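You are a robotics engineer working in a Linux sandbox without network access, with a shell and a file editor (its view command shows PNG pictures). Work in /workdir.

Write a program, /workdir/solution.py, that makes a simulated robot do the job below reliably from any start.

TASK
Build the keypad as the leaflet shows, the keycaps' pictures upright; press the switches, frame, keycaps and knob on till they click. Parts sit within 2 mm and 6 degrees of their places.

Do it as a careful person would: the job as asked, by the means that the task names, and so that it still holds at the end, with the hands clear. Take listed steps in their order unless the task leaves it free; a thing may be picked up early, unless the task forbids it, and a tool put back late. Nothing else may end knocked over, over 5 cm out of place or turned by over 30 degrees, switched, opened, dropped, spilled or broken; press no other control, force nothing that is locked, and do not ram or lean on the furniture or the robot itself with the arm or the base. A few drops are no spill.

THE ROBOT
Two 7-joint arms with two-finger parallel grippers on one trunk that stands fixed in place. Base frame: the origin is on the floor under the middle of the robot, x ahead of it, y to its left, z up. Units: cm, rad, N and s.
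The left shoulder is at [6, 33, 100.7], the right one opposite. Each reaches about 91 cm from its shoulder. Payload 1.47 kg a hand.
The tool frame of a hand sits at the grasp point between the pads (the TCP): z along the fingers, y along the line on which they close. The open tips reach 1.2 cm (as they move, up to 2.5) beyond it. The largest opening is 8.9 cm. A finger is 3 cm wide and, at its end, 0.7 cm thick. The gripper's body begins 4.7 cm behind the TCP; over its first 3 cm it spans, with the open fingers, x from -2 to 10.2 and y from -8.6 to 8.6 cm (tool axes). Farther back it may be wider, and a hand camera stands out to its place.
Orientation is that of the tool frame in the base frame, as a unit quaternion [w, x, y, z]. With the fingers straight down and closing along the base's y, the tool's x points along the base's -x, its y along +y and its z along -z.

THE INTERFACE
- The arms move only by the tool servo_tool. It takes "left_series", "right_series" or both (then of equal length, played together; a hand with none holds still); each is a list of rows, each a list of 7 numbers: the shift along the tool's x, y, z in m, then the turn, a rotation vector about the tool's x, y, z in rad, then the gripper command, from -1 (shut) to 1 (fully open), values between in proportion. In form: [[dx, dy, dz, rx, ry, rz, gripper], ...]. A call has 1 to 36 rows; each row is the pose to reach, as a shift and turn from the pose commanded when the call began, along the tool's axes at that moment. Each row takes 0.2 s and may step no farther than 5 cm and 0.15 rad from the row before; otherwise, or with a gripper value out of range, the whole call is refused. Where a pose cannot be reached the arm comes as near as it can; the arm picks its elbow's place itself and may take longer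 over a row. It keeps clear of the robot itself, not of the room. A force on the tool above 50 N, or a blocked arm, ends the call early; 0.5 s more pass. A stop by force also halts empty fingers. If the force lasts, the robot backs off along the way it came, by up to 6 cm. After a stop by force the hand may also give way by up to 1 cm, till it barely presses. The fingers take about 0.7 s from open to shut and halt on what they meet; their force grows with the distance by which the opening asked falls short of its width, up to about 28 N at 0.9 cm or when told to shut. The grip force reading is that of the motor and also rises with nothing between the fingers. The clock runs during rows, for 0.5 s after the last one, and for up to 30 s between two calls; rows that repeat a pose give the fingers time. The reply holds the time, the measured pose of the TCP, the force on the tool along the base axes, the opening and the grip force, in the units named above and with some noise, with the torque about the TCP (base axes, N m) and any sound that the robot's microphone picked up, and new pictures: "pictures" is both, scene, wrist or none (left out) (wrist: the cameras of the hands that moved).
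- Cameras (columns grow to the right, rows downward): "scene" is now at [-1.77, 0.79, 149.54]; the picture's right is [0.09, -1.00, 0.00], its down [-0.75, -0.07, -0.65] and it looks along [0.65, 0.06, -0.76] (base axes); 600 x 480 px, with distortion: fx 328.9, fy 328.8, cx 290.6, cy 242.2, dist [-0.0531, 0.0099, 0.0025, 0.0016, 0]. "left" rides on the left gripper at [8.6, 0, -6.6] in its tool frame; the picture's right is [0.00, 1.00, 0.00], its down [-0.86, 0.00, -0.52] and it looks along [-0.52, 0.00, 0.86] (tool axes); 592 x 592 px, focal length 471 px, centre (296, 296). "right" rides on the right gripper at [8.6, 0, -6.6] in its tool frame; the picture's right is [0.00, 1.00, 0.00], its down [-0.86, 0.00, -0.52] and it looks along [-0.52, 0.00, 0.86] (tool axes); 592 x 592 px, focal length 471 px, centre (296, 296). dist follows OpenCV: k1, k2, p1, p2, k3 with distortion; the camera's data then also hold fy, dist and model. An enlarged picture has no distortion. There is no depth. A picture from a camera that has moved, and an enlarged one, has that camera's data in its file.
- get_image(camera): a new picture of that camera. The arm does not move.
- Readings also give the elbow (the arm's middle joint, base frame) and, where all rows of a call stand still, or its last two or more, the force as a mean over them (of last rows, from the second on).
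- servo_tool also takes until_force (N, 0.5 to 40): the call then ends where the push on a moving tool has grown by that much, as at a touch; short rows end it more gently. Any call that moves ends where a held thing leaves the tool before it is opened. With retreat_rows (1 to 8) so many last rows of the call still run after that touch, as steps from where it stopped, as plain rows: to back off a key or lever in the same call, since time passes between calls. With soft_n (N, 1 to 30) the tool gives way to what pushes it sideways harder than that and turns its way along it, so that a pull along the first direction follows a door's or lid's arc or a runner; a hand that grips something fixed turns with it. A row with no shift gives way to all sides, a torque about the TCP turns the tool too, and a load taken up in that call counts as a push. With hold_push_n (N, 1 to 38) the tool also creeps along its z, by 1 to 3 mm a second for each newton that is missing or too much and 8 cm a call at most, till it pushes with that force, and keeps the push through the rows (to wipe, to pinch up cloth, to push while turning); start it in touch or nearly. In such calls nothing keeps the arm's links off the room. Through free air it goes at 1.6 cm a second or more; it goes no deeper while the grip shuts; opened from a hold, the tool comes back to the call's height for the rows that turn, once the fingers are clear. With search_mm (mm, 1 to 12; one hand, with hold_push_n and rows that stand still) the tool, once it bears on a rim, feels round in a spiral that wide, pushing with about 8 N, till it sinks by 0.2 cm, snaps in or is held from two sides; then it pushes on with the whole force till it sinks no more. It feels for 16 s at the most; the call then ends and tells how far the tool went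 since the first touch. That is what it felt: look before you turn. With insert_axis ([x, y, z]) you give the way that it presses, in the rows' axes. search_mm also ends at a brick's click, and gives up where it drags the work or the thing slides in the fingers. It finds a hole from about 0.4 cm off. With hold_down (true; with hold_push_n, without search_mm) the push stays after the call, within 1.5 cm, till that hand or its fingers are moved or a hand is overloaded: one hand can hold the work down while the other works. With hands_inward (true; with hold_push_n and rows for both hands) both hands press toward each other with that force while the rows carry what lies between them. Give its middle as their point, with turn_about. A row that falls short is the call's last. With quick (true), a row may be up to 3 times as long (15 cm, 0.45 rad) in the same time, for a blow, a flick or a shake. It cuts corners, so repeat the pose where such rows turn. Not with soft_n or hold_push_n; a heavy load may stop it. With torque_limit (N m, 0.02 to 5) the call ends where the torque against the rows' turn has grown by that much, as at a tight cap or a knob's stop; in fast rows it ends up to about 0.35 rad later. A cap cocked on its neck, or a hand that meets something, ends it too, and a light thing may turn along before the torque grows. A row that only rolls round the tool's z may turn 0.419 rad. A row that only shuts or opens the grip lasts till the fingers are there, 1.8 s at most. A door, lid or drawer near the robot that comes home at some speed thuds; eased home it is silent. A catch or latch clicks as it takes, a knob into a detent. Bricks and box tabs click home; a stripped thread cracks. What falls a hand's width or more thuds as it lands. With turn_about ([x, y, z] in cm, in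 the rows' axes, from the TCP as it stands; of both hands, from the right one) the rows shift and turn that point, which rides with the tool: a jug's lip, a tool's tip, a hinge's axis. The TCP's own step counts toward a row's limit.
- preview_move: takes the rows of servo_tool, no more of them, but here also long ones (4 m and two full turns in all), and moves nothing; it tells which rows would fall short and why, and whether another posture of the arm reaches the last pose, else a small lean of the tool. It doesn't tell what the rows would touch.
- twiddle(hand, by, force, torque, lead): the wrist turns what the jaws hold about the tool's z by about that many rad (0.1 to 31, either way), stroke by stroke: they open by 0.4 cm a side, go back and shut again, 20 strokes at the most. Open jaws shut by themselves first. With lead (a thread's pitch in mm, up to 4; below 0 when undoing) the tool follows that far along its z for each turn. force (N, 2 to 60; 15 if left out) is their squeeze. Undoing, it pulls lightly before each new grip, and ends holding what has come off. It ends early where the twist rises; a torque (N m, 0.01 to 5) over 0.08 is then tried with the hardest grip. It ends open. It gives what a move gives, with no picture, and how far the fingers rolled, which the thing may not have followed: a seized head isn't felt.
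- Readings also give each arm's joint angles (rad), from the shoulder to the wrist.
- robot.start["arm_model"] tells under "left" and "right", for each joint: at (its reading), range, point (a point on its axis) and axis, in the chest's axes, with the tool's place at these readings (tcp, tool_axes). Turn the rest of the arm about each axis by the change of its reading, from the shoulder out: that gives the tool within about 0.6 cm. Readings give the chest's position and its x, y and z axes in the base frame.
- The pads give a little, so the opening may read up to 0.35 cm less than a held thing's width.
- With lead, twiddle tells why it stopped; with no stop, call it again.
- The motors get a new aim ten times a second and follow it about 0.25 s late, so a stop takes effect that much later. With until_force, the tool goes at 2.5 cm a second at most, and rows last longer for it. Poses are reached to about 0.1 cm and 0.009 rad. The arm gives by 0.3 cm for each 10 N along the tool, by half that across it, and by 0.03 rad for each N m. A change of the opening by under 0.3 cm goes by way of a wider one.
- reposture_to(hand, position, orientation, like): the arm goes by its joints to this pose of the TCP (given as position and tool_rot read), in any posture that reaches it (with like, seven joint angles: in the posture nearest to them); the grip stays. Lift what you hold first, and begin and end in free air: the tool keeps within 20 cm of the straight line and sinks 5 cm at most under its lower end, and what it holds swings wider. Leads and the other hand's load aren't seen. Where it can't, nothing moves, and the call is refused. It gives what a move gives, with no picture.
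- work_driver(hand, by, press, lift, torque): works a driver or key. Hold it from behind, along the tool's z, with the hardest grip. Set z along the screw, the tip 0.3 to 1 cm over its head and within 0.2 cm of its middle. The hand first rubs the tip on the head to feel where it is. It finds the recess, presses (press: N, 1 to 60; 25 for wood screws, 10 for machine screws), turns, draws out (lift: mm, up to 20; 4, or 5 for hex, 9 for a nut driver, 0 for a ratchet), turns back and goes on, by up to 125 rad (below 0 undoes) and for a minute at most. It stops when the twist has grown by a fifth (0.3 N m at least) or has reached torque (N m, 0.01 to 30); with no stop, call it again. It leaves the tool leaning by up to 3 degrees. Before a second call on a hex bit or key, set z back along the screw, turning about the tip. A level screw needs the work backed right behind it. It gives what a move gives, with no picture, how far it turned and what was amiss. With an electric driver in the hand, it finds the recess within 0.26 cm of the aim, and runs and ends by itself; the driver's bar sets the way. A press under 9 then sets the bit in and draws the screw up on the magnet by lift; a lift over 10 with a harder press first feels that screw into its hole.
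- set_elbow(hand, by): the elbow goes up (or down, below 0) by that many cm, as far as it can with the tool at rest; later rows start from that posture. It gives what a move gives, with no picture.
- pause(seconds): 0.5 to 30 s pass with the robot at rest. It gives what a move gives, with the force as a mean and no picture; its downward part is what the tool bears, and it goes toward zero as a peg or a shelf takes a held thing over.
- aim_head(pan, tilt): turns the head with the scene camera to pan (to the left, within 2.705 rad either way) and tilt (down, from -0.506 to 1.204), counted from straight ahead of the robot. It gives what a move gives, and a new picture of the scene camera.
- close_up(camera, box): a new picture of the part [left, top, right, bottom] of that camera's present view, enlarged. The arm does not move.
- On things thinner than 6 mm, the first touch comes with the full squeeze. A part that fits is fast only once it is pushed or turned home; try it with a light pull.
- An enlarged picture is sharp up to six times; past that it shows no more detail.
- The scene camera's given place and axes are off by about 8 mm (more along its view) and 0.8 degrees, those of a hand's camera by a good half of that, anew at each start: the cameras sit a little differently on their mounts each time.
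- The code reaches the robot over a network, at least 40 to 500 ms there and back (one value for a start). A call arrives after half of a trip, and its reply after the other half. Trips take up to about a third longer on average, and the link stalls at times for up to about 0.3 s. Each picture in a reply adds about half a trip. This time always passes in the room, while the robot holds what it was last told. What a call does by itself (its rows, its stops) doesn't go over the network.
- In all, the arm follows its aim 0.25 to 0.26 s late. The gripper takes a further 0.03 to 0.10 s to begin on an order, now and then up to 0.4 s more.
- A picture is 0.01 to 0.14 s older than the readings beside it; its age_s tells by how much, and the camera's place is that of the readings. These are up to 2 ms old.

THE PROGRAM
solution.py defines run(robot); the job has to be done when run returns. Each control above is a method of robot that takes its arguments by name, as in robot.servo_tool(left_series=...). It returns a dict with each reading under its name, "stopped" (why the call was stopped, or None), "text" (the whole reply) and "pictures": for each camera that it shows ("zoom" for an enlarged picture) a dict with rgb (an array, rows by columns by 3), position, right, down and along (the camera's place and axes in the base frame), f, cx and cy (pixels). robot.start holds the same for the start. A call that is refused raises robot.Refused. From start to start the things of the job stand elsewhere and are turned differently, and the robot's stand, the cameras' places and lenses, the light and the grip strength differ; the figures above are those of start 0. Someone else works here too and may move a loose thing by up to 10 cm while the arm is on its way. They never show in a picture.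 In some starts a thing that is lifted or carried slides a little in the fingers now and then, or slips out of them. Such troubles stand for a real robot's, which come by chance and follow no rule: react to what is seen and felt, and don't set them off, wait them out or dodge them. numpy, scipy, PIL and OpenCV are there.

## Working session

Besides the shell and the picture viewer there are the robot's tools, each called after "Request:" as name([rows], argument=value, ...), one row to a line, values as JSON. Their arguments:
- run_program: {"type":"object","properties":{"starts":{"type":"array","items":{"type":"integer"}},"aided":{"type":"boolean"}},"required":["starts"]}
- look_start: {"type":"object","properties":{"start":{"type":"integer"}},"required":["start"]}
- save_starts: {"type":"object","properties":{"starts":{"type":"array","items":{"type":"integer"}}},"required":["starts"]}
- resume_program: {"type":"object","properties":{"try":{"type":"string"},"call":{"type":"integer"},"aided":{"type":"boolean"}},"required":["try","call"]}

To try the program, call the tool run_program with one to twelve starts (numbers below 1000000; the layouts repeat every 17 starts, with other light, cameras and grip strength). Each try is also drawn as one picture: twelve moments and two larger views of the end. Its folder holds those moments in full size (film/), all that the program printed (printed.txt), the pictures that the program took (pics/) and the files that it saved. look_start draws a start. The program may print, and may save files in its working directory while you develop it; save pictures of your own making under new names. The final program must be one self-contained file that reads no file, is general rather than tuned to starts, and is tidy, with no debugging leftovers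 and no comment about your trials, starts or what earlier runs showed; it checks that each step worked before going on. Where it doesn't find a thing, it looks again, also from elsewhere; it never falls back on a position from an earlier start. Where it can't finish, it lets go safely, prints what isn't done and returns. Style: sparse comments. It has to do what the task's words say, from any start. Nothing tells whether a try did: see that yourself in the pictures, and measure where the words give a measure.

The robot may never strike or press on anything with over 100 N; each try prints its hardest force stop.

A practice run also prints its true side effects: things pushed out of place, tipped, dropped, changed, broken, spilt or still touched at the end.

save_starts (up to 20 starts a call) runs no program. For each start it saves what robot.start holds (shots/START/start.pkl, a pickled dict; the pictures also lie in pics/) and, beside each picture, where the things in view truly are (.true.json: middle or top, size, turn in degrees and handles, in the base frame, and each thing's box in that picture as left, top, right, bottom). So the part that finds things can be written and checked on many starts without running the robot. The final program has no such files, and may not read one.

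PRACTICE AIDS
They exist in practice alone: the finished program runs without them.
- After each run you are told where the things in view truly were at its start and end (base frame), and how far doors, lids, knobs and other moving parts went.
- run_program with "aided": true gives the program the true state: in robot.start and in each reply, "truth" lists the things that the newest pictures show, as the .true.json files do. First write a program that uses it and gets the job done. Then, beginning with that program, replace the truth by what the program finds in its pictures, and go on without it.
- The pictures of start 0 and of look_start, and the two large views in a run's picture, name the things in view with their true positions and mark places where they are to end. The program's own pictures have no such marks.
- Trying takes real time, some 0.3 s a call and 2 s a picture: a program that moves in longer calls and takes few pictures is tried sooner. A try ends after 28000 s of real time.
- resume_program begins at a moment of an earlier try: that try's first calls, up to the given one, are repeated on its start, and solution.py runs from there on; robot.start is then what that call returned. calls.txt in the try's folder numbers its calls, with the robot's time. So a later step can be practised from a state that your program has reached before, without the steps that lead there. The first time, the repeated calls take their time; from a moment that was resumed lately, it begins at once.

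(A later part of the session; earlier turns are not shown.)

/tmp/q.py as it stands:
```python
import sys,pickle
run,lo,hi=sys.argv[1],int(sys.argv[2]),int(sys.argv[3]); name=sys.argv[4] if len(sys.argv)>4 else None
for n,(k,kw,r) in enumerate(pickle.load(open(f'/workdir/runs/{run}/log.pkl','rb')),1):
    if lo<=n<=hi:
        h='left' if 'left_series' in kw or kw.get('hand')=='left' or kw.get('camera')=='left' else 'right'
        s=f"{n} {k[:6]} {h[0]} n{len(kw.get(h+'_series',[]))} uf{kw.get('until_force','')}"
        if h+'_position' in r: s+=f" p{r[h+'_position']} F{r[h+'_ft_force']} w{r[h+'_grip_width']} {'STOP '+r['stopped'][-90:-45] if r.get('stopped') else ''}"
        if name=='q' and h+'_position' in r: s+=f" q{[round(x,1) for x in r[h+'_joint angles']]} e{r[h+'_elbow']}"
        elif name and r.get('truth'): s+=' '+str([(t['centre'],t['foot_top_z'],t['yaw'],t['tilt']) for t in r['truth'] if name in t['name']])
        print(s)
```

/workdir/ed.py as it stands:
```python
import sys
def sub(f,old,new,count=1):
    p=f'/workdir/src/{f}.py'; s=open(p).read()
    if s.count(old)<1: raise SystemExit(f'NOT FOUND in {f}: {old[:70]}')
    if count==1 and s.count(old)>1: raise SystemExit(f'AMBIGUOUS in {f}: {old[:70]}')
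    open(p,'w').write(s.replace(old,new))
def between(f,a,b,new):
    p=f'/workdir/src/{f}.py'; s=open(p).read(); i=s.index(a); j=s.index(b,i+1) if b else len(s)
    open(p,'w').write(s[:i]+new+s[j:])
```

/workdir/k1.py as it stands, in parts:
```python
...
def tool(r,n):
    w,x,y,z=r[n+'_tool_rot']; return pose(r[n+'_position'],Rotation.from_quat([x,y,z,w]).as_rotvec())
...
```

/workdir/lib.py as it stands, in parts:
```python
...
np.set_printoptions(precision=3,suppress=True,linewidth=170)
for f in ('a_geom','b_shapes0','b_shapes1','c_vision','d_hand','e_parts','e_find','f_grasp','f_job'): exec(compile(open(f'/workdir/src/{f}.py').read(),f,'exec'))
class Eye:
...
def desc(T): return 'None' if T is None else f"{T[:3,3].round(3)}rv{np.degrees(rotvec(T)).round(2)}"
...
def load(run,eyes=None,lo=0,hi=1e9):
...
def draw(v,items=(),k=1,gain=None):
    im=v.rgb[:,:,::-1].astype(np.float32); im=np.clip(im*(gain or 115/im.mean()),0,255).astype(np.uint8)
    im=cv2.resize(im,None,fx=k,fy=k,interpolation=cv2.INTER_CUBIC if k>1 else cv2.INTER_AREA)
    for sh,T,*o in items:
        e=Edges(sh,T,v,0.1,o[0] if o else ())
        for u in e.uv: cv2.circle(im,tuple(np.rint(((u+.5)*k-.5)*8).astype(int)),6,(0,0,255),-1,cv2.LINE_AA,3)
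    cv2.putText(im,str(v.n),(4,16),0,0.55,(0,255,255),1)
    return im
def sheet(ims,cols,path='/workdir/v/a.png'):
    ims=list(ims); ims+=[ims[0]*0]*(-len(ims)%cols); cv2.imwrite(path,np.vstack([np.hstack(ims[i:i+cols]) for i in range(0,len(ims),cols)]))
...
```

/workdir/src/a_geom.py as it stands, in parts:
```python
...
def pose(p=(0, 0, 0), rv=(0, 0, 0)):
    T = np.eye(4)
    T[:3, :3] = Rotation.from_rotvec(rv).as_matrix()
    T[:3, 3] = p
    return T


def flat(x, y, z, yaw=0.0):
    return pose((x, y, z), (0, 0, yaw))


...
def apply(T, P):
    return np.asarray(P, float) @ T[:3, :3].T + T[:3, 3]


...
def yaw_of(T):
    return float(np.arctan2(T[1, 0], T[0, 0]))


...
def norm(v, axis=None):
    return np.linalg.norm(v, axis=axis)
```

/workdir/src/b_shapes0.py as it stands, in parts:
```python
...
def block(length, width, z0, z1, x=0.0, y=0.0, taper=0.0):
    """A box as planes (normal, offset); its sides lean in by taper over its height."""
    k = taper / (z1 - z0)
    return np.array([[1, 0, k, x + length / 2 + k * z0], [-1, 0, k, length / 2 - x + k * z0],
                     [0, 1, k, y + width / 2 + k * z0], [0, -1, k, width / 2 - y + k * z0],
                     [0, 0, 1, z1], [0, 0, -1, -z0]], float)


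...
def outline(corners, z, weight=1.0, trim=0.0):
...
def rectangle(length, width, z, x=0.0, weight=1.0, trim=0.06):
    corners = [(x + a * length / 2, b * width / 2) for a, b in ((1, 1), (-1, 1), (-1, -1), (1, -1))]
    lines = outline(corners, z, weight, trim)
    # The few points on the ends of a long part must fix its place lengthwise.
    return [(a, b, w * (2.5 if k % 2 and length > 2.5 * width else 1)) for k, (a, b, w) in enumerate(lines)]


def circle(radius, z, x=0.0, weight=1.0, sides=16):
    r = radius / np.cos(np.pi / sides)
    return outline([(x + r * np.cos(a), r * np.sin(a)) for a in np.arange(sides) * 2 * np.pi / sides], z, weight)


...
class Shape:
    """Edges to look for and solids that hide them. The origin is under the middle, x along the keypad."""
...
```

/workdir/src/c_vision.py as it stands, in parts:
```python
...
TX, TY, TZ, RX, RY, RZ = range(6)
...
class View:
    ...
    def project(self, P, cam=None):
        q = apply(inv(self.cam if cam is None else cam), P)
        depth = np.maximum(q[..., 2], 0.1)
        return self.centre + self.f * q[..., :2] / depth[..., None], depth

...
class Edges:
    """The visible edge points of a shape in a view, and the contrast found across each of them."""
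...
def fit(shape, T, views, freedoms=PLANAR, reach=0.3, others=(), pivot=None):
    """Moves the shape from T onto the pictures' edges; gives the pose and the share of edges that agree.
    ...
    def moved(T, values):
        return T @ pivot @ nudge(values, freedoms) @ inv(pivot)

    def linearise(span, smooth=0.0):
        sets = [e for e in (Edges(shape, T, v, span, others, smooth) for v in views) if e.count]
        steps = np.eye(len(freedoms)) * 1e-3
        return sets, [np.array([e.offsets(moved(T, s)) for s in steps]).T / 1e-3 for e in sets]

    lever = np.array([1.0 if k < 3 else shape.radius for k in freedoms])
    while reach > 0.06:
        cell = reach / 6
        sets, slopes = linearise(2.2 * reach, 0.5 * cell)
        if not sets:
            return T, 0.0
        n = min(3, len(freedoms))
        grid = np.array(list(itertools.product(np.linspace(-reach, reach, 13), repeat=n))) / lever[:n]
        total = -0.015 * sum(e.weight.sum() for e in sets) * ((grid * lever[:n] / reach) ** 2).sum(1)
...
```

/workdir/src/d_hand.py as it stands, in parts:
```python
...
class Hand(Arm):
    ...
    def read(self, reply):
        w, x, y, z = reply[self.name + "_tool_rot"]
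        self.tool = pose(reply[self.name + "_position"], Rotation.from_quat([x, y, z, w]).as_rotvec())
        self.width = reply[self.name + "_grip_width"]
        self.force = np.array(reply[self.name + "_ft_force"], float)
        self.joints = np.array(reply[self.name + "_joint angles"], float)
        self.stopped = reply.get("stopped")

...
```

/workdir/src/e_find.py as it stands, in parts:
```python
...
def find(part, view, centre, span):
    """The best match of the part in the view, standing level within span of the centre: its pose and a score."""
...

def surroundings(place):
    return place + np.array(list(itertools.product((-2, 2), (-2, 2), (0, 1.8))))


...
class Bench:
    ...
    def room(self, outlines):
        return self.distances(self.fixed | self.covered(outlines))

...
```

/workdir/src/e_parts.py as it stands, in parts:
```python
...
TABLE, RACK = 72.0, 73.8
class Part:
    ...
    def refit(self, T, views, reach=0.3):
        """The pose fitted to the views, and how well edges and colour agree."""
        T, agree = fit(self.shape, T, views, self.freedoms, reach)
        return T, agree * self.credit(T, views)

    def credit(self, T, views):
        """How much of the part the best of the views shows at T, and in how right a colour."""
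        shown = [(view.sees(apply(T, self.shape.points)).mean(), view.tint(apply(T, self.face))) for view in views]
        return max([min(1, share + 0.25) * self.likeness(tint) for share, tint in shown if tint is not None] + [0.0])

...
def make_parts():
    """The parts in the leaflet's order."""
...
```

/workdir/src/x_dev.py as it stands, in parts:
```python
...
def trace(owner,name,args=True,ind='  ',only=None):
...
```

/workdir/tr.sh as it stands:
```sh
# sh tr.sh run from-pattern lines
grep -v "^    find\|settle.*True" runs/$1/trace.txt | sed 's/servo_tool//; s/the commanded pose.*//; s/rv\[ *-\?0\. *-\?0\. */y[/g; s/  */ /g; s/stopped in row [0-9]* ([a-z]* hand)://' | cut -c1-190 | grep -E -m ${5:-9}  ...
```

Request:
run_program(starts=[107,105,0,4,13,16], aided=true)

```text
start 107: the program ran to its end; ended at 649 s after 367 calls; force stops 0; side effects: none; picture: runs/027_start107/film.png
truly, at the start (base frame, cm): keypad case middle [70.0, 4.0, 72.9], turned -90.0 degrees; damping pad middle [57.7, 26.1, 73.9], turned -95.0 degrees; circuit board middle [64.6, 25.5, 74.9], turned -95.0 degrees; brass plate middle [72.1, 24.9, 73.9], turned -95.0 degrees; key switch middle [55.2, 14.5, 72.8], turned 50.0 degrees; keycap middle [67.9, -18.0, 72.6], turned -59.0 degrees; key switch middle [63.6, 0.6, 72.8], turned -155.0 degrees; keycap middle [81.0, -3.5, 72.6], turned -82.0 degrees; key switch middle [59.4, 14.6, 72.8], turned -6.0 degrees; keycap middle [57.3, -0.9, 72.6], turned 94.0 degrees; key switch middle [54.5, 3.2, 72.8], turned -57.0 degrees; keycap middle [82.4, -21.5, 72.6], turned 54.0 degrees; key switch middle [65.1, -23.7, 72.8], turned -28.0 degrees; keycap middle [81.8, 11.5, 72.6], turned 144.0 degrees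; top frame middle [80.9, 24.2, 74.2], turned -95.0 degrees; volume knob middle [56.9, -18.0, 72.9], turned -128.0 degrees
truly, at the end (base frame, cm): keypad case middle [56.5, 2.3, 72.9], turned -94.0 degrees; damping pad middle [56.4, 2.2, 72.6], turned -94.0 degrees; circuit board middle [56.5, 2.3, 73.9], turned -94.0 degrees; brass plate middle [56.5, 2.4, 73.6], turned -94.0 degrees; key switch middle [55.2, 14.5, 72.8], turned 50.0 degrees; keycap middle [67.9, -18.0, 72.6], turned -59.0 degrees; key switch middle [63.6, 0.6, 72.8], turned -155.0 degrees; key switch middle [59.4, 14.6, 72.8], turned -6.0 degrees; keycap middle [63.4, 6.2, 72.6], turned 103.0 degrees; key switch middle [63.4, 11.2, 72.8], turned -45.0 degrees; keycap middle [82.4, -21.5, 72.6], turned 54.0 degrees; key switch middle [65.1, -23.7, 72.8], turned -28.0 degrees; top frame middle [80.9, 24.2, 74.2], turned -95.0 degrees; volume knob middle [56.9, -18.0, 72.9], turned -128.0 degrees; parts rest middle [69.6, 25.1, 72.9], turned -95.0 degrees
Not finished: dev stop. Not fitted: switch, switch, switch, switch, switch, frame, microphone, camera, screen, chat, exit, knob.
calls 367 cpu 50

start 105: the program ran to its end; ended at 505 s after 288 calls; force stops 0; side effects: none; picture: runs/027_start105/film.png
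truly, at the start (base frame, cm): keypad case middle [55.9, -43.1, 72.9], turned -135.0 degrees; damping pad middle [58.9, -18.3, 73.9], turned -127.0 degrees; circuit board middle [64.5, -22.4, 74.9], turned -127.0 degrees; brass plate middle [70.5, -26.9, 73.9], turned -127.0 degrees; key switch middle [37.3, -48.1, 72.8], turned 138.0 degrees; keycap middle [35.5, -64.9, 72.6], turned -123.0 degrees; key switch middle [50.0, -34.2, 72.8], turned 85.0 degrees; keycap middle [25.0, -57.5, 72.6], turned 143.0 degrees; key switch middle [50.5, -24.0, 72.8], turned -166.0 degrees; keycap middle [37.7, -55.1, 72.6], turned 14.0 degrees; key switch middle [40.4, -50.2, 72.8], turned -107.0 degrees; keycap middle [29.4, -51.1, 72.6], turned 165.0 degrees; key switch middle [44.0, -60.6, 72.8], turned -15.0 degrees; keycap middle [62.5, -50.4, 72.6], turned 90.0 degrees; top frame middle [77.6, -32.2, 74.2], turned -127.0 degrees; volume knob middle [44.8, -43.3, 72.9], turned -138.0 degrees
truly, at the end (base frame, cm): keypad case middle [54.5, -36.7, 72.9], turned -114.0 degrees; damping pad middle [54.5, -36.6, 72.6], turned -114.0 degrees; circuit board middle [54.5, -36.6, 73.9], turned -115.0 degrees; brass plate middle [54.5, -36.7, 73.6], turned -114.0 degrees; key switch middle [37.3, -48.1, 72.8], turned 138.0 degrees; key switch middle [50.0, -34.2, 72.8], turned 85.0 degrees; key switch middle [50.5, -24.0, 72.8], turned -166.0 degrees; key switch middle [40.4, -50.2, 72.8], turned -107.0 degrees; keycap middle [62.5, -50.4, 72.6], turned 90.0 degrees; top frame middle [77.6, -32.2, 74.2], turned -127.0 degrees; volume knob middle [44.8, -43.3, 72.9], turned -138.0 degrees; parts rest middle [68.5, -25.4, 72.9], turned -127.0 degrees
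Not finished: dev stop. Not fitted: switch, switch, switch, switch, switch, frame, microphone, camera, screen, chat, exit, knob.
calls 288 cpu 24

start 0: the program ran to its end; ended at 636 s after 353 calls; force stops 0; side effects: none; picture: runs/027_start0/film.png
truly, at the start (base frame, cm): keypad case middle [62.7, 7.6, 72.9], turned -57.0 degrees; damping pad middle [54.7, 27.1, 73.9], turned -83.0 degrees; circuit board middle [61.6, 27.9, 74.9], turned -83.0 degrees; brass plate middle [69.1, 28.9, 73.9], turned -83.0 degrees; key switch middle [51.1, 0.9, 72.8], turned -30.0 degrees; keycap middle [76.6, -16.0, 72.6], turned 117.0 degrees; key switch middle [60.3, -8.9, 72.8], turned -7.0 degrees; keycap middle [63.5, -14.2, 72.6], turned 42.0 degrees; key switch middle [81.7, -18.6, 72.8], turned 104.0 degrees; keycap middle [71.7, -15.4, 72.6], turned 127.0 degrees; key switch middle [63.9, -5.9, 72.8], turned -73.0 degrees; keycap middle [55.8, -15.0, 72.6], turned 18.0 degrees; key switch middle [68.1, -9.6, 72.8], turned 114.0 degrees; keycap middle [63.8, -22.0, 72.6], turned 102.0 degrees; top frame middle [77.8, 29.9, 74.2], turned -83.0 degrees; volume knob middle [80.8, -3.7, 72.9], turned -125.0 degrees
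truly, at the end (base frame, cm): keypad case middle [56.5, 6.0, 72.9], turned -66.0 degrees; damping pad middle [56.6, 5.9, 72.6], turned -66.0 degrees; circuit board middle [56.6, 6.0, 73.9], turned -66.0 degrees; brass plate middle [56.5, 5.9, 73.6], turned -66.0 degrees; key switch middle [51.1, 0.9, 72.8], turned -30.0 degrees; keycap middle [76.6, -16.0, 72.6], turned 117.0 degrees; key switch middle [60.3, -8.9, 72.8], turned -7.0 degrees; keycap middle [63.5, -14.2, 72.6], turned 42.0 degrees; key switch middle [81.7, -18.6, 72.8], turned 104.0 degrees; keycap middle [71.7, -15.4, 72.6], turned 127.0 degrees; key switch middle [63.9, -5.9, 72.8], turned -73.0 degrees; keycap middle [55.8, -15.0, 72.6], turned 18.0 degrees; key switch middle [68.1, -9.6, 72.8], turned 114.0 degrees; keycap middle [63.8, -22.0, 72.6], turned 102.0 degrees; top frame middle [77.8, 29.9, 74.2], turned -83.0 degrees; volume knob middle [80.8, -3.7, 72.9], turned -125.0 degrees
Not finished: dev stop. Not fitted: switch, switch, switch, switch, switch, frame, microphone, camera, screen, chat, exit, knob.
calls 353 cpu 49

start 4: the program ran to its end; ended at 605 s after 325 calls; force stops 0; side effects: none; picture: runs/027_start4/film.png
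truly, at the start (base frame, cm): keypad case middle [70.0, -6.0, 72.9], turned -90.0 degrees; damping pad middle [57.0, 15.1, 73.9], turned -68.0 degrees; circuit board middle [63.5, 17.7, 74.9], turned -68.0 degrees; brass plate middle [70.4, 20.6, 73.9], turned -68.0 degrees; key switch middle [61.5, 2.7, 72.8], turned -108.0 degrees; keycap middle [54.9, -38.4, 72.6], turned 164.0 degrees; key switch middle [53.9, 4.9, 72.8], turned -68.0 degrees; keycap middle [74.1, -36.3, 72.6], turned -175.0 degrees; key switch middle [62.2, -9.7, 72.8], turned -57.0 degrees; keycap middle [64.3, -27.9, 72.6], turned -124.0 degrees; key switch middle [76.2, -21.3, 72.8], turned -125.0 degrees; keycap middle [76.0, -28.0, 72.6], turned 7.0 degrees; key switch middle [79.9, -0.4, 72.8], turned 55.0 degrees; keycap middle [63.8, -4.2, 72.6], turned -32.0 degrees; top frame middle [78.5, 23.9, 74.2], turned -68.0 degrees; volume knob middle [53.4, -16.9, 72.9], turned -18.0 degrees
truly, at the end (base frame, cm): keypad case middle [54.9, -6.1, 72.9], turned -99.0 degrees; damping pad middle [55.2, 8.5, 73.0], turned -85.0 degrees; circuit board middle [65.1, 18.3, 74.9], turned -66.0 degrees; brass plate middle [71.9, 21.3, 73.9], turned -66.0 degrees; key switch middle [61.5, 2.7, 72.8], turned -108.0 degrees; keycap middle [54.9, -38.4, 72.6], turned 164.0 degrees; key switch middle [53.9, 4.8, 72.8], turned -68.0 degrees; keycap middle [74.1, -36.3, 72.6], turned -175.0 degrees; key switch middle [62.2, -9.7, 72.8], turned -57.0 degrees; keycap middle [64.3, -27.9, 72.6], turned -124.0 degrees; key switch middle [76.2, -21.3, 72.8], turned -125.0 degrees; keycap middle [76.0, -28.0, 72.6], turned 7.0 degrees; keycap middle [63.8, -4.2, 72.6], turned -32.0 degrees; top frame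 middle [80.0, 24.9, 74.2], turned -66.0 degrees; volume knob middle [53.4, -16.9, 72.9], turned -18.0 degrees; parts rest middle [69.7, 20.3, 72.9], turned -66.0 degrees
the left hand did not get through (stopped in row 7 (left hand): the held thing left the tool; the commanded pose is now the measured one)
the pad is not gripped as it should be
the pad is not gripped as it should be
the pad is not gripped as it should be
the pad is not gripped as it should be
the fingers met something beside the pad
the pad is not gripped as it should be
the pad is not gripped as it should be
Not finished: the pad could not be fitted. Not fitted: pad, board, plate, switch, switch, switch, switch, switch, frame, microphone, camera, screen, chat, exit, knob.
calls 325 cpu 69

start 13: the program ran to its end; ended at 508 s after 296 calls; force stops 0; side effects: none; picture: runs/027_start13/film.png
truly, at the start (base frame, cm): keypad case middle [55.9, -43.1, 72.9], turned -135.0 degrees; damping pad middle [60.9, -14.9, 73.9], turned -135.0 degrees; circuit board middle [65.9, -19.9, 74.9], turned -135.0 degrees; brass plate middle [71.2, -25.1, 73.9], turned -135.0 degrees; key switch middle [45.6, -67.3, 72.8], turned 96.0 degrees; keycap middle [32.9, -52.1, 72.6], turned -85.0 degrees; key switch middle [30.7, -42.8, 72.8], turned -15.0 degrees; keycap middle [50.4, -37.9, 72.6], turned 126.0 degrees; key switch middle [59.9, -66.1, 72.8], turned 12.0 degrees; keycap middle [38.7, -43.3, 72.6], turned 28.0 degrees; key switch middle [42.5, -50.2, 72.8], turned -168.0 degrees; keycap middle [35.9, -49.6, 72.6], turned -52.0 degrees; key switch middle [46.5, -30.2, 72.8], turned -4.0 degrees; keycap middle [58.1, -32.7, 72.6], turned -111.0 degrees; top frame middle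 [77.5, -31.3, 74.2], turned -135.0 degrees; volume knob middle [50.7, -58.7, 72.9], turned -77.0 degrees
truly, at the end (base frame, cm): keypad case middle [61.3, -52.7, 72.9], turned -126.0 degrees; damping pad middle [61.3, -52.6, 72.6], turned -126.0 degrees; circuit board middle [61.3, -52.6, 73.9], turned -126.0 degrees; brass plate middle [61.3, -52.6, 73.6], turned -126.0 degrees; keycap middle [50.4, -37.9, 72.6], turned 126.0 degrees; key switch middle [59.9, -66.1, 72.8], turned 12.0 degrees; keycap middle [38.7, -43.3, 72.6], turned 28.0 degrees; key switch middle [42.5, -50.2, 72.8], turned -168.0 degrees; keycap middle [35.9, -49.6, 72.6], turned -52.0 degrees; key switch middle [46.5, -30.2, 72.8], turned -4.0 degrees; keycap middle [58.1, -32.7, 72.6], turned -111.0 degrees; top frame middle [77.5, -31.3, 74.2], turned -135.0 degrees; volume knob middle [50.7, -58.7, 72.9], turned -77.0 degrees; parts rest middle [69.4, -23.4, 72.9], turned -135.0 degrees
Not finished: dev stop. Not fitted: switch, switch, switch, switch, switch, frame, microphone, camera, screen, chat, exit, knob.
calls 296 cpu 26

start 16: the program ran to its end; ended at 474 s after 259 calls; force stops 0; side effects: none; picture: runs/027_start16/film.png
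truly, at the start (base frame, cm): keypad case middle [55.9, -43.1, 72.9], turned -135.0 degrees; damping pad middle [63.9, -16.9, 73.9], turned -127.0 degrees; circuit board middle [69.5, -21.1, 74.9], turned -127.0 degrees; brass plate middle [75.5, -25.6, 73.9], turned -127.0 degrees; key switch middle [49.5, -36.0, 72.8], turned 152.0 degrees; keycap middle [51.4, -60.8, 72.6], turned 96.0 degrees; key switch middle [35.6, -49.0, 72.8], turned -27.0 degrees; keycap middle [45.7, -51.0, 72.6], turned -15.0 degrees; key switch middle [37.2, -39.3, 72.8], turned -22.0 degrees; key switch middle [46.5, -43.9, 72.8], turned -126.0 degrees; keycap middle [65.4, -34.4, 72.6], turned 108.0 degrees; key switch middle [37.1, -60.7, 72.8], turned -133.0 degrees; keycap middle [42.3, -36.4, 72.6], turned 154.0 degrees; top frame middle [82.5, -30.9, 74.2], turned -127.0 degrees; volume knob middle [45.2, -33.4, 72.9], turned 113.0 degrees; leaflet middle [80.5, -56.9, 85.3], turned -137.0 degrees
truly, at the end (base frame, cm): keypad case middle [65.7, -46.6, 72.9], turned -132.0 degrees; damping pad middle [65.7, -46.5, 72.6], turned -131.0 degrees; circuit board middle [65.7, -46.6, 73.9], turned -132.0 degrees; brass plate middle [65.7, -46.6, 73.6], turned -132.0 degrees; key switch middle [49.5, -36.0, 72.8], turned 152.0 degrees; keycap middle [51.4, -60.8, 72.6], turned 96.0 degrees; keycap middle [45.7, -51.0, 72.6], turned -15.0 degrees; key switch middle [37.2, -39.3, 72.8], turned -22.0 degrees; key switch middle [46.5, -43.9, 72.8], turned -126.0 degrees; keycap middle [65.4, -34.4, 72.6], turned 108.0 degrees; keycap middle [42.3, -36.4, 72.6], turned 154.0 degrees; top frame middle [82.5, -30.9, 74.2], turned -127.0 degrees; volume knob middle [45.2, -33.4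, 72.9], turned 113.0 degrees; parts rest middle [73.5, -24.1, 72.9], turned -127.0 degrees
Not finished: dev stop. Not fitted: switch, switch, switch, switch, switch, frame, microphone, camera, screen, chat, exit, knob.
calls 259 cpu 21
```

```bash
cd /workdir; cat > fe.sh <<'E'
for d in runs/$1_start*; do echo "--- $d"; grep -E "FORCED|  feel|  rub|  sweep" $d/trace.txt | awk '/FORCED/{printf "\n%s %s%s: ",$2,$3,$4} /feel/{printf "[%s:%.2f]",substr($3,1,2),$NF} /rub/{printf " R%s(%s) ",$4+0,$2} /sweep/{printf " S%s,%s(%s) ",substr($3,1,2),$4,$2}'; echo; done
E
sh fe.sh 027
```

```text
--- runs/027_start0

pad (0.17,0): [-4:0.26][4.:0.90] S4.,0(166) [-4:0.00][4.:0.00]
board (-0.15,-0.13): [-4:0.72][2.:0.72] S-4,0(237) [-4:0.00][2.:0.00]
plate (0.15,0.13): [-5:0.29][3.:0.31][3.:0.30] R0.2(295) [-5:0.30][3.:0.30][-5:0.28] R0.3(311) [-5:0.04][3.:0.23][3.:0.22] R0.4(323) [-5:0.03][3.:0.22][3.:0.22] R0.5(337) [-5:-0.02][3.:0.01]
--- runs/027_start105

pad (-0.17,0): [-4:0.90][4.:0.26] S-4,0(127) [-4:0.90][4.:0.26] S-4,1(142) [-4:0.00][4.:-0.01]
board (0.17,0): [-4:0.21][2.:0.58] S2.,0(200) [-4:0.01][2.:0.01]
plate (-0.15,-0.13): [-5:0.29][3.:0.32][3.:0.31] R0.2(257) [-5:0.26][3.:0.08][-5:0.27] R0.3(273) [-5:-0.03][3.:-0.02]
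--- runs/027_start107

pad (0.17,0): [-4:0.27][4.:0.90] S4.,0(177) [-4:0.02][4.:0.00]
board (-0.15,-0.13): [-4:0.74][2.:0.72] S-4,0(234) [-4:-0.01][2.:0.03]
plate (0.15,0.13): [-5:0.30][3.:0.29][-5:0.30] R0.2(296) [-5:0.30][3.:0.30][-5:0.29] R0.3(310) [-5:0.29][3.:0.30][3.:0.30] R0.4(322) [-5:0.29][3.:0.31][3.:0.32] R0.5(336) [-5:0.27][3.:0.29][3.:0.28] R0.2(350) [-5:-0.01][3.:-0.01]
--- runs/027_start13

pad (0,-0.15): [-4:0.57][4.:0.61] S4.,0(131) [-4:-0.01][4.:0.00]
board (0,0.15): [-4:0.42][2.:0.45] S2.,0(201) [-4:0.00][2.:-0.01]
plate (-0.17,0): [-5:0.26][3.:0.09][-5:0.28] R0.2(266) [-5:0.28][3.:0.08][-5:0.27] R0.3(280) [-5:0.01][3.:0.00]
--- runs/027_start16

pad (0,-0.15): [-4:0.00][4.:-0.01]
board (0,0.15): [-4:0.46][2.:0.46] S-4,0(185) [-4:0.00][2.:0.01]
plate (-0.17,0): [-5:0.27][3.:0.08][-5:0.25] R0.2(243) [-5:0.01][3.:0.01]
--- runs/027_start4
```

```bash
cd /workdir; export OMP_NUM_THREADS=1; sh tr.sh 027_start4 "install pad" 22 0 1; python3 /tmp/q.py 027_start4 150 190 pad | cut -c1-200 | awk 'NR<16 || NR%3==0'
```

```text
== cp 119 t 222.9 install pad
 refit 126 -> ([56.98 15.1 73.8 ]y[-68.1],0.984)
 confirm 126 pad [57.12 15.14 73.8 ]y[-67.8] -> None
 take 129 pad 0.441 L [57.12 15.14 73.8 ]y[-67.8] G(w2.54,l0.00) -> None
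 # 131  the held thing left the tool; 
== cp 135 t 253.7 g pad
 locate 146 pad -> None
== cp 146 t 271.2 install pad
 refit 149 -> ([54.67 8.39 73.8 ]y[-75.9],0.484)
 confirm 149 pad [54.83 8.24 73.8 ]y[-76.4] -> None
 take 155 TROUBLE the pad is not gripped as it should be
== cp 158 t 295.8 g pad
 locate 168 pad -> None
== cp 168 t 312.2 install pad
 refit 175 -> ([54.65 8.61 73.8 ]y[-76.7],0.585)
 confirm 175 pad [54.87 8.29 73.8 ]y[-77.3] -> None
 take 181 TROUBLE the pad is not gripped as it should be
== cp 184 t 345.3 g pad
 locate 199 pad -> None
== cp 199 t 366.5 install pad
 refit 202 -> ([54.71 8.42 73.8 ]y[-76.8],0.599)
 confirm 202 pad [54.86 8.31 73.8 ]y[-77.4] -> None
 take 208 TROUBLE the pad is not gripped as it should be
150 servo_ l n6 uf p[54.48, 8.38, 78.01] F[0.1, 0.9, 0.5] w3.95  [([54.9, -6.1, 72.9], [72.0, 73.7], -99.0, 0), ([54.5, 8.4, 73.0], [72.6, 73.5], -76.0, 9)]
151 servo_ l n10 uf4 p[54.54, 8.33, 76.19] F[-0.6, -1.1, 0.6] w3.95  [([54.9, -6.1, 72.9], [72.0, 73.7], -99.0, 0), ([54.5, 8.4, 73.0], [72.6, 73.5], -76.0, 9)]
152 servo_ l n4 uf p[54.54, 8.33, 76.19] F[0.2, 0.0, -0.4] w1.88  [([54.9, -6.1, 72.9], [72.0, 73.7], -99.0, 0), ([54.5, 8.4, 73.0], [72.6, 73.5], -76.0, 9)]
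153 servo_ l n4 uf p[54.53, 8.33, 76.19] F[0.3, 0.7, -0.9] w3.97  [([54.9, -6.1, 72.9], [72.0, 73.7], -99.0, 0), ([54.6, 8.4, 73.0], [72.6, 73.5], -76.0, 9)]
154 servo_ l n4 uf p[54.56, 8.35, 76.77] F[-0.4, 1.4, 0.3] w3.97  [([54.9, -6.1, 72.9], [72.0, 73.7], -99.0, 0), ([54.6, 8.4, 73.0], [72.6, 73.5], -76.0, 8)]
155 servo_ l n6 uf p[54.52, 8.4, 80.79] F[-0.9, -0.2, -0.2] w3.97  [([54.9, -6.1, 72.9], [72.0, 73.7], -99.0, 0), ([54.6, 8.4, 73.0], [72.6, 73.5], -76.0, 8)]
156 servo_ l n4 uf p[54.51, 8.4, 80.78] F[-0.1, -0.4, -0.1] w3.97  [([54.9, -6.1, 72.9], [72.0, 73.7], -99.0, 0), ([54.6, 8.4, 73.0], [72.6, 73.5], -76.0, 8)]
157 servo_ l n4 uf p[54.59, 8.4, 81.38] F[-0.3, -0.5, 0.4] w3.97  [([54.9, -6.1, 72.9], [72.0, 73.7], -99.0, 0), ([54.6, 8.4, 73.0], [72.6, 73.5], -76.0, 8)]
158 servo_ l n6 uf p[54.59, 8.35, 85.34] F[-0.2, -0.4, -0.6] w3.97  [([54.9, -6.1, 72.9], [72.0, 73.7], -99.0, 0), ([54.6, 8.4, 73.0], [72.6, 73.5], -76.0, 8)]
159 servo_ l n18 uf p[54.55, 8.39, 96.02] F[-0.1, 0.4, -0.2] w8.89  [([54.9, -6.1, 72.9], [72.0, 73.7], -99.0, 0), ([54.6, 8.4, 73.0], [72.6, 73.5], -76.0, 8)]
160 get_im l n0 uf [([54.9, -6.1, 72.9], [72.0, 73.7], -99.0, 0), ([54.6, 8.4, 73.0], [72.6, 73.5], -76.0, 8)]
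161 servo_ l n12 uf p[54.55, 8.34, 96.03] F[-0.1, -0.2, 0.1] w8.89  [([54.9, -6.1, 72.9], [72.0, 73.7], -99.0, 0), ([54.6, 8.4, 73.0], [72.6, 73.5], -76.0, 8)]
162 get_im l n0 uf [([54.9, -6.1, 72.9], [72.0, 73.7], -99.0, 0), ([54.6, 8.4, 73.0], [72.6, 73.5], -76.0, 8)]
163 servo_ l n12 uf p[54.58, 8.34, 96.03] F[1.5, -0.8, -0.6] w8.89  [([54.9, -6.1, 72.9], [72.0, 73.7], -99.0, 0), ([54.6, 8.4, 73.0], [72.6, 73.5], -76.0, 8)]
164 get_im l n0 uf [([54.9, -6.1, 72.9], [72.0, 73.7], -99.0, 0), ([54.6, 8.4, 73.0], [72.6, 73.5], -76.0, 8)]
167 servo_ l n12 uf p[54.54, 8.36, 96.03] F[0.1, 0.4, -0.3] w8.89  [([54.9, -6.1, 72.9], [72.0, 73.7], -99.0, 0), ([54.6, 8.4, 73.0], [72.6, 73.5], -76.0, 8)]
170 repost l n0 uf p[55.98, 38.0, 101.98] F[-0.4, 0.8, -0.6] w8.89  [([54.9, -6.1, 72.9], [72.0, 73.7], -99.0, 0), ([54.6, 8.4, 73.0], [72.6, 73.5], -76.0, 8)]
173 servo_ r n12 uf p[54.71, 8.17, 82.99] F[0.9, 0.2, -0.1] w3.96  [([54.9, -6.1, 72.9], [72.0, 73.7], -99.0, 0), ([54.6, 8.4, 73.0], [72.6, 73.5], -76.0, 8)]
176 servo_ r n6 uf p[54.61, 8.63, 78.02] F[0.1, -0.2, 0.4] w3.96  [([54.9, -6.1, 72.9], [72.0, 73.7], -99.0, 0), ([54.6, 8.4, 73.0], [72.6, 73.5], -76.0, 8)]
179 servo_ r n4 uf p[54.7, 8.66, 76.2] F[-0.8, -0.4, 0.1] w3.99  [([54.9, -6.1, 72.9], [72.0, 73.7], -99.0, 0), ([54.6, 8.4, 73.0], [72.6, 73.5], -76.0, 9)]
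182 servo_ r n4 uf p[54.74, 8.63, 80.79] F[-0.1, -0.6, 0.3] w3.99  [([54.9, -6.1, 72.9], [72.0, 73.7], -99.0, 0), ([54.6, 8.4, 73.0], [72.6, 73.5], -76.0, 8)]
185 servo_ r n4 uf p[54.79, 8.67, 92.02] F[-0.3, 0.2, -0.1] w2.0  [([54.9, -6.1, 72.9], [72.0, 73.7], -99.0, 0), ([54.6, 8.4, 73.0], [72.6, 73.5], -76.0, 8)]
188 repost l n0 uf p[59.39, 15.96, 98.64] F[-0.3, -1.2, 0.4] w8.89  [([54.9, -6.1, 72.9], [72.0, 73.7], -99.0, 0), ([54.6, 8.4, 73.0], [72.6, 73.5], -76.0, 8)]
```

```bash
cd /workdir; export OMP_NUM_THREADS=1; cat > /tmp/a.py <<'E'
import sys; sys.path.insert(0,'/workdir')
from lib import *
V=load('027_start4',lo=120,hi=176); print(list(V))
sheet([draw(V[k],[],0.7) for k in list(V)[:1]+list(V)[1:8:2]+[175]],3)
print([t for t in V[149].truth if 'rest' in t['name'] or 'pad' in t['name']])
E
python3 /tmp/a.py; python3 /tmp/q.py 027_start4 128 134 damping | cut -c1-200
```

```text
[126, 138, 140, 142, 144, 146, 149, 160, 162, 164, 166, 168, 175]
[{'name': 'keypad case', 'centre': [54.9, -6.1, 72.9], 'size': [15.1, 5.2, 1.8], 'yaw': -99.0, 'tilt': 0, 'foot_top_z': [72.0, 73.7]}, {'name': 'damping pad', 'centre': [54.5, 8.4, 73.0], 'size': [12.8, 2.6, 0.2], 'yaw': -76.0, 'tilt': 9, 'foot_top_z': [72.6, 73.5]}, {'name': 'parts rest', 'centre': [68.1, 19.6, 72.9], 'size': [11.0, 31.0, 1.8], 'yaw': -68.0, 'tilt': 0, 'foot_top_z': [72.0, 73.8]}]
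128 servo_ l n10 uf4 p[56.95, 15.04, 76.14] F[-0.4, -0.4, 0.5] w3.95  [([57.0, 15.1, 73.9], [73.8, 74.0], -68.0, 0)]
129 servo_ l n4 uf p[57.0, 15.03, 76.15] F[-0.6, 0.8, -0.3] w2.56  [([57.0, 15.1, 74.0], [73.8, 74.1], -69.0, 0)]
130 servo_ l n3 uf p[57.03, 15.02, 76.94] F[0.3, 0.1, -0.2] w2.56  [([57.0, 15.1, 74.8], [74.6, 74.9], -69.0, 0)]
131 servo_ l n13 uf p[53.29, 5.97, 76.82] F[-0.4, -0.7, 0.0] w1.88 STOP ow 7 (left hand): the held thing left the too [([54.5, 8.4, 73.0], [72.6, 73.5], -76.0, 9)]
132 servo_ l n3 uf p[53.49, 6.28, 76.84] F[-1.5, -0.3, 0.6] w1.88  [([54.5, 8.4, 73.0], [72.6, 73.5], -76.0, 9)]
133 servo_ l n4 uf p[53.49, 6.29, 76.84] F[-0.4, 0.2, -0.5] w4.18  [([54.5, 8.4, 73.0], [72.6, 73.5], -76.0, 9)]
134 servo_ l n4 uf p[53.46, 6.29, 77.42] F[-0.3, -0.2, 0.0] w4.18  [([54.5, 8.4, 73.0], [72.6, 73.5], -76.0, 9)]
```

View /workdir/v/a.png

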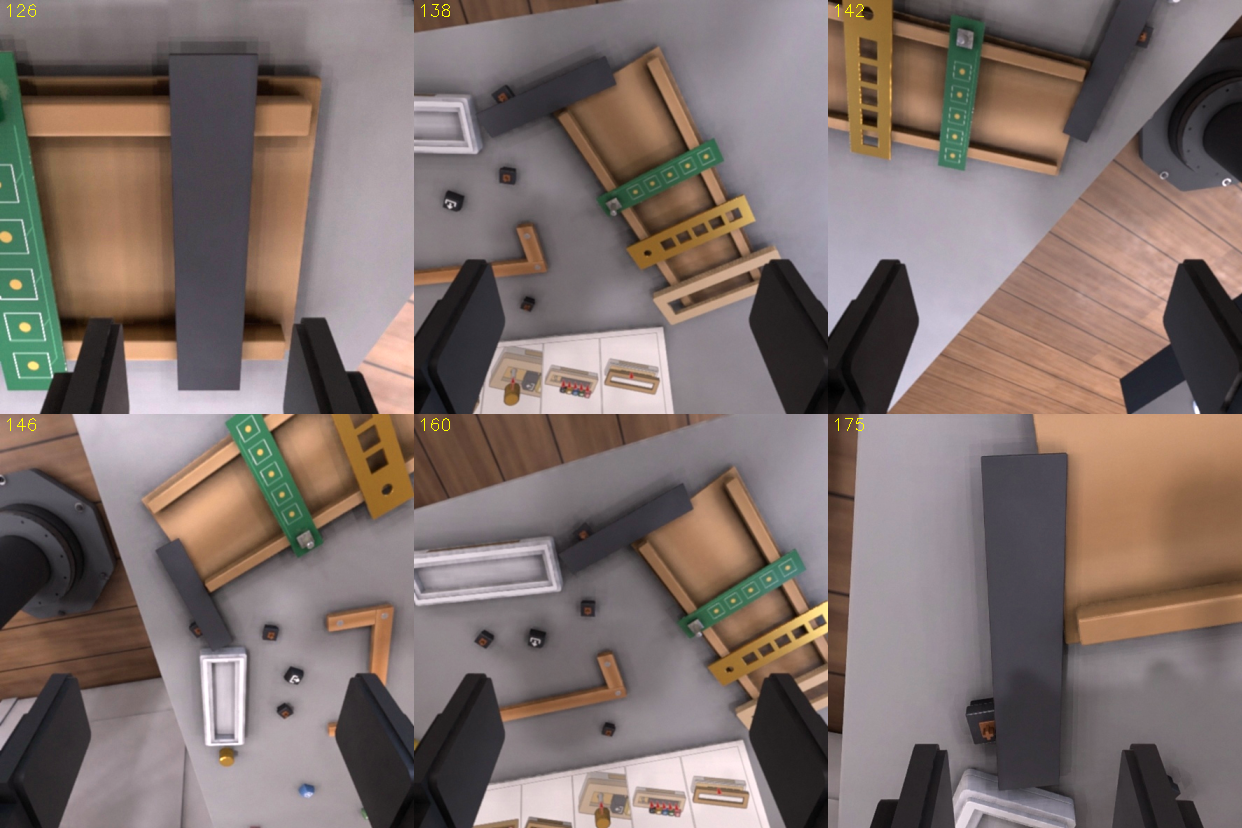

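```bash
cd /workdir; export OMP_NUM_THREADS=1
sed -n 1,21p src/b_shapes0.py; sed -n 48,80p src/b_shapes0.py; cat > /tmp/a.py <<'E'
import sys; sys.path.insert(0,'/workdir')
from lib import *
V=load('027_start4',lo=120,hi=176)
R=flat(68.1,19.6,72,np.radians(-68))
vs=[V[k] for k in (126,138,140,142,144,146,149,160,162,164,166,168,175)]
def best(mk,grid):
    out=[]
    for g in grid:
        sh=Shape(mk(*g),[block(0.1,0.1,-5,-4.9)],0.4); tot=0;n=0
        for v in vs:
            e=Edges(sh,R,v,0.1)
            if e.count: k=np.abs(e.d).argmin(); tot+=np.minimum(e.contrast[:,k],0.3).sum(); n+=e.count
        out.append((tot/max(n,1),g))
    return sorted(out,reverse=True)[:3]
def line(x,z,y0=-14,y1=-7): return outline([(x,y0),(x,y1)],z)
for lo,hi,zs in ((2.8,5.0,[1.8]),(-5,-2.8,[1.8])):
    r=best(lambda x,z:line(x,z),[(round(x,2),z) for x in np.arange(lo,hi,0.1) for z in zs]); print(r)
print(best(lambda y,z:outline([(-3,y),(3,y)],z),[(round(y,2),round(z,2)) for y in np.arange(-15.8,-15.1,0.1) for z in np.arange(0.2,1.1,0.1)]))
ims=[]
for k in (126,175,149):
    v=V[k]; im=draw(v,[],0.75)
    for sh in (rectangle(11,31,0.6),rectangle(1,30,1.8,4),rectangle(1,30,1.8,-4)):
        P=Shape(sh,[block(0.1,0.1,-5,-4.9)],0.3).points
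        for u in v.project(apply(R,P))[0]:
            if np.abs(u).max()<2000: cv2.circle(im,(int(u[0]*.75),int(u[1]*.75)),1,(0,0,255),-1)
    ims.append(im)
sheet(ims,3)
E
python3 /tmp/a.py
```

```text
# ---------------------------------------------------------------- shapes

def block(length, width, z0, z1, x=0.0, y=0.0, taper=0.0):
    """A box as planes (normal, offset); its sides lean in by taper over its height."""
    k = taper / (z1 - z0)
    return np.array([[1, 0, k, x + length / 2 + k * z0], [-1, 0, k, length / 2 - x + k * z0],
                     [0, 1, k, y + width / 2 + k * z0], [0, -1, k, width / 2 - y + k * z0],
                     [0, 0, 1, z1], [0, 0, -1, -z0]], float)


def walls(outer, inner, z0, z1):
    (L, W), (l, w) = outer, inner
    return ([block(L, (W - w) / 2, z0, z1, y=s * (W + w) / 4) for s in (-1, 1)]
            + [block((L - l) / 2, W, z0, z1, x=s * (L + l) / 4) for s in (-1, 1)])


def post(radius, z0, z1, x=0.0):
    sides = [[np.cos(a), np.sin(a), 0, radius + x * np.cos(a)] for a in np.arange(24) * np.pi / 12]
    return np.array(sides + [[0, 0, 1, z1], [0, 0, -1, -z0]])



class Shape:
    """Edges to look for and solids that hide them. The origin is under the middle, x along the keypad."""

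    def __init__(self, lines, solids, spacing):
        points, tangents, weights = [], [], []
        for a, b, weight in lines:
            n = max(1, round(norm(b - a) / spacing))
            for k in range(n):
                points.append(a + (b - a) * (k + 0.5) / n)
                tangents.append((b - a) / norm(b - a))
                weights.append(weight)
        self.points, self.tangents, self.weights = np.array(points), np.array(tangents), np.array(weights, float)
        self.solids, self.spacing = solids, spacing
        self.radius = float(np.abs(self.points[:, :2]).max())

    def moved(self, T):
        shape = copy.copy(self)
        shape.points, shape.tangents = apply(T, self.points), self.tangents @ T[:3, :3].T
        shape.solids = [planes * (1, 1, 1, -1) @ inv(T) * (1, 1, 1, -1) for planes in self.solids]
        return shape

    def plus(self, other):
        both = copy.copy(self)
        both.points, both.tangents = np.vstack([self.points, other.points]), np.vstack([self.tangents, other.tangents])
        both.weights = np.r_[self.weights, other.weights * np.sqrt(other.spacing / self.spacing)]
        both.solids = self.solids + other.solids
        return both

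    def distance(self, P):
        return np.min([(P @ planes[:, :3].T - planes[:, 3]).max(-1) for planes in self.solids], axis=0)


[(np.float32(0.193375), (np.float64(4.0), 1.8)), (np.float32(0.12109826), (np.float64(4.9), 1.8)), (np.float32(0.098588035), (np.float64(3.9), 1.8))]
[(np.float32(0.2815367), (np.float64(-3.9), 1.8)), (np.float32(0.2561925), (np.float64(-4.0), 1.8)), (np.float32(0.2043055), (np.float64(-3.8), 1.8))]
[(np.float32(0.06548665), (np.float64(-15.4), np.float64(0.9))), (np.float32(0.06288896), (np.float64(-15.4), np.float64(0.8))), (np.float32(0.061770517), (np.float64(-15.4), np.float64(1.0)))]
```

View /workdir/v/a.png

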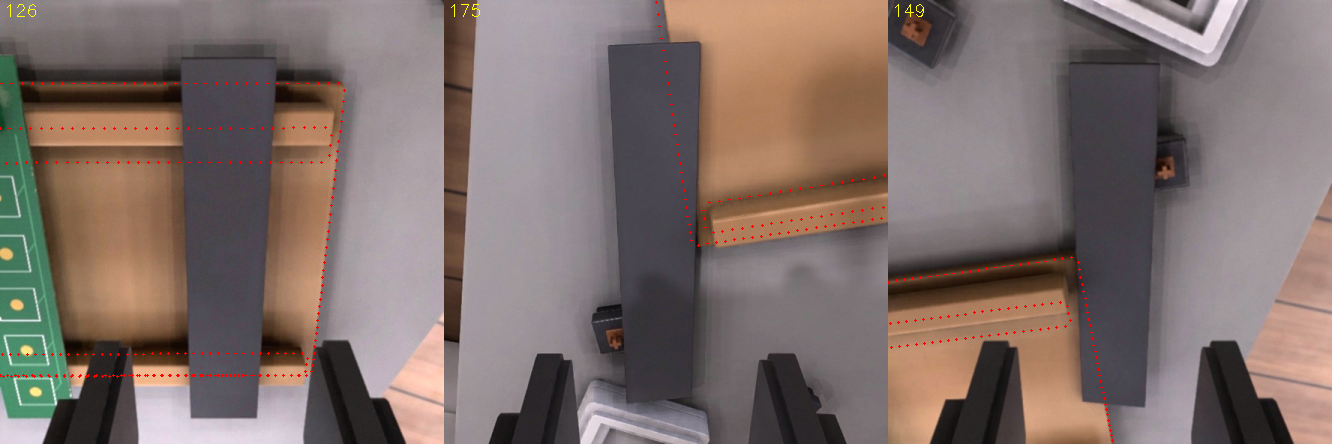

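```bash
cd /workdir; export OMP_NUM_THREADS=1; cat > slips.py <<'E'
import pickle,glob,sys,numpy as np
for d in sorted(sum((glob.glob(f'runs/{a}_start*') for a in sys.argv[1:]),[])):
    try:
        if 'left the tool' not in open(d+'/trace.txt').read(): continue
        L=pickle.load(open(d+'/log.pkl','rb'))
    except Exception: continue
    for n,(k,kw,r) in enumerate(L):
        if 'left the tool' in (r.get('stopped') or ''):
            h='left' if 'left_series' in kw else 'right'
            m=n-1
            while m>0 and not (L[m][0]=='servo_tool' and h+'_series' in L[m][1] and abs(L[m][1][h+'_series'][0][6]-kw[h+'_series'][0][6])>1e-3): m-=1
            g=L[m+1][2]; p0=np.array(g[h+'_position']); p1=np.array(r[h+'_position'])
            near=lambda q,p:min([t for t in q.get('truth') or [] if t['name'] not in('parts rest','leaflet')],key=lambda t:np.linalg.norm(np.subtract(t['centre'][:2],p[:2])),default=None)
            a=near(g,p0)
            later=[t for q in L[n:n+14] for t in (q[2].get('truth') or []) if a and t['name']==a['name'] and np.linalg.norm(np.subtract(t['centre'][:2],p1[:2]))<6]
            b=later[-1] if later else {}
            print(d[5:],n+1,a and a['name'],f"w{g[h+'_grip_width']} way {np.linalg.norm((p1-p0)[:2]):.1f} z {p1[2]-72:.1f} ->",b.get('foot_top_z'),'tilt',b.get('tilt'))
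E
python3 slips.py 020 021 022 023 025 026 027
```

```text
022_start0 232 key switch w1.59 way 11.1 z 6.7 -> [72.0, 73.6] tilt 0
025_start104 277 key switch w1.56 way 17.3 z 6.2 -> None tilt None
025_start108 489 keycap w1.8 way 15.6 z 5.8 -> None tilt None
025_start108 514 keycap w1.8 way 0.1 z 4.9 -> [71.8, 73.9] tilt 105
025_start114 226 brass plate w3.58 way 23.1 z 9.9 -> [72.0, 72.3] tilt 0
025_start114 581 keycap w1.78 way 8.4 z 5.9 -> [71.8, 73.9] tilt 105
027_start4 131 damping pad w2.56 way 9.8 z 4.8 -> [72.6, 73.5] tilt 9
```

```bash
cd /workdir; export OMP_NUM_THREADS=1; python3 - <<'E'
from ed import *
sub('c_vision','''    lever = np.array([1.0 if k < 3 else shape.radius for k in freedoms])''','''    lever = np.array([1, 1, 1, np.abs(shape.points[:, 1]).max(), shape.radius, shape.radius])[list(freedoms)]''')
sub('e_find','''def surroundings(place):''','''def perch(part, T, views, others):
    """Like tumble for a long part, which may have landed across other things."""
    def refine(S, stages):
        for freedoms, reach in stages:
            S, agree = fit(part.shape, S, views, freedoms, reach, others)
        return S, agree * part.credit(S, views)

    rough = ((TZ, TY, TX), 1.0), ((RY, RZ, TZ, TY, TX), 0.6)
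    fine = ((RX, TZ, TY, TX, RY, RZ), 0.5), ((TX, RY, RZ, TY, TZ, RX), 0.3)
    starts = [T @ flat(0, 0, 0, flip) @ pose(rv=(0, pitch, 0))
              for flip in ((0, np.pi) if part.period > 4 else (0,)) for pitch in (-0.14, 0, 0.14)]
    T, score = max((refine(S, rough + fine) for S in starts), key=lambda f: f[1])
    for z in (TABLE, RACK):
        if T[2, 2] > 0.998 and abs(T[2, 3] - z) + 6 * abs(T[2, 0]) < 0.25:
            return part.refit(flat(*T[:2, 3], z, yaw_of(T)), views)
    return T, score


def surroundings(place):''')
E
cat > /tmp/a.py <<'E'
import sys; sys.path.insert(0,'/workdir')
from lib import *
V=load('027_start4',lo=120,hi=260); print(list(V))
p=make_parts()[1]
for ks in ((138,140,142,144,146),(160,162,164,166,168),(149,175),(149,175,140,144)):
    vs=[V[k] for k in ks]
    for z in (RACK,TABLE+0.9,TABLE):
        t0=time.time(); T,s=find(p,vs[0],np.r_[vs[0].tool[:2,3]-14*vs[0].tool[:2,0],z],32); t1=time.time()
        S,s2=perch(p,T,vs,())
        print(ks[0],z,desc(T),round(s,2),'->',S[:3,3],np.degrees([yaw_of(S),np.arcsin(S[2,0]),np.arcsin(S[2,1])]).round(1),round(s2,2),round(t1-t0,1),round(time.time()-t1,1))
E
python3 /tmp/a.py
```

```text
[126, 138, 140, 142, 144, 146, 149, 160, 162, 164, 166, 168, 175, 191, 193, 195, 197, 199, 202, 213, 215, 217, 219, 221, 228, 246, 248, 250, 252, 254, 257]
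138 73.8 [54.363  8.446 73.8  ]rv[  0.     0.   104.47] 0.69 -> [54.475  8.447 73.017] [103.9  -2.    7. ] 0.7 0.5 1.8
138 72.9 [54.486  8.397 72.9  ]rv[  0.     0.   104.42] 0.7 -> [54.475  8.447 73.017] [103.9  -2.    7. ] 0.7 0.5 1.9
138 72.0 [54.65   8.366 72.   ]rv[  0.     0.   104.64] 0.56 -> [54.475  8.447 73.017] [103.9  -2.    7. ] 0.7 0.5 1.9
160 73.8 [54.49  8.25 73.8 ]rv[  0.     0.   104.97] 0.53 -> [54.601  8.488 73.084] [103.4  -2.5  10.5] 0.7 0.5 2.2
160 72.9 [54.679  8.348 72.9  ]rv[  0.     0.   104.51] 0.68 -> [54.601  8.488 73.083] [103.4  -2.5  10.4] 0.7 0.7 2.2
160 72.0 [54.873  8.494 72.   ]rv[  0.     0.   104.18] 0.67 -> [54.601  8.488 73.082] [103.4  -2.5  10.4] 0.7 0.7 1.8
149 73.8 [54.669  8.394 73.8  ]rv[  0.     0.   104.12] 0.5 -> [54.551  8.449 72.951] [104.3  -1.4   7.9] 0.71 0.4 0.9
149 72.9 [54.547  8.493 72.9  ]rv[  0.     0.   104.22] 0.73 -> [54.551  8.449 72.951] [104.3  -1.4   7.9] 0.71 0.4 0.9
149 72.0 [54.573  8.633 72.   ]rv[  0.     0.   104.41] 0.53 -> [54.551  8.449 72.951] [104.3  -1.4   7.9] 0.71 0.4 1.1
149 73.8 [54.669  8.394 73.8  ]rv[  0.     0.   104.12] 0.5 -> [54.546  8.473 73.18 ] [104.6  -3.6   8. ] 0.59 0.4 1.5
149 72.9 [54.547  8.493 72.9  ]rv[  0.     0.   104.22] 0.73 -> [54.491  8.464 73.006] [103.9  -1.6   5.8] 0.54 0.5 1.7
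149 72.0 [54.573  8.633 72.   ]rv[  0.     0.   104.41] 0.53 -> [54.505  8.47  73.006] [104.1  -1.4   8. ] 0.54 0.5 1.7
```

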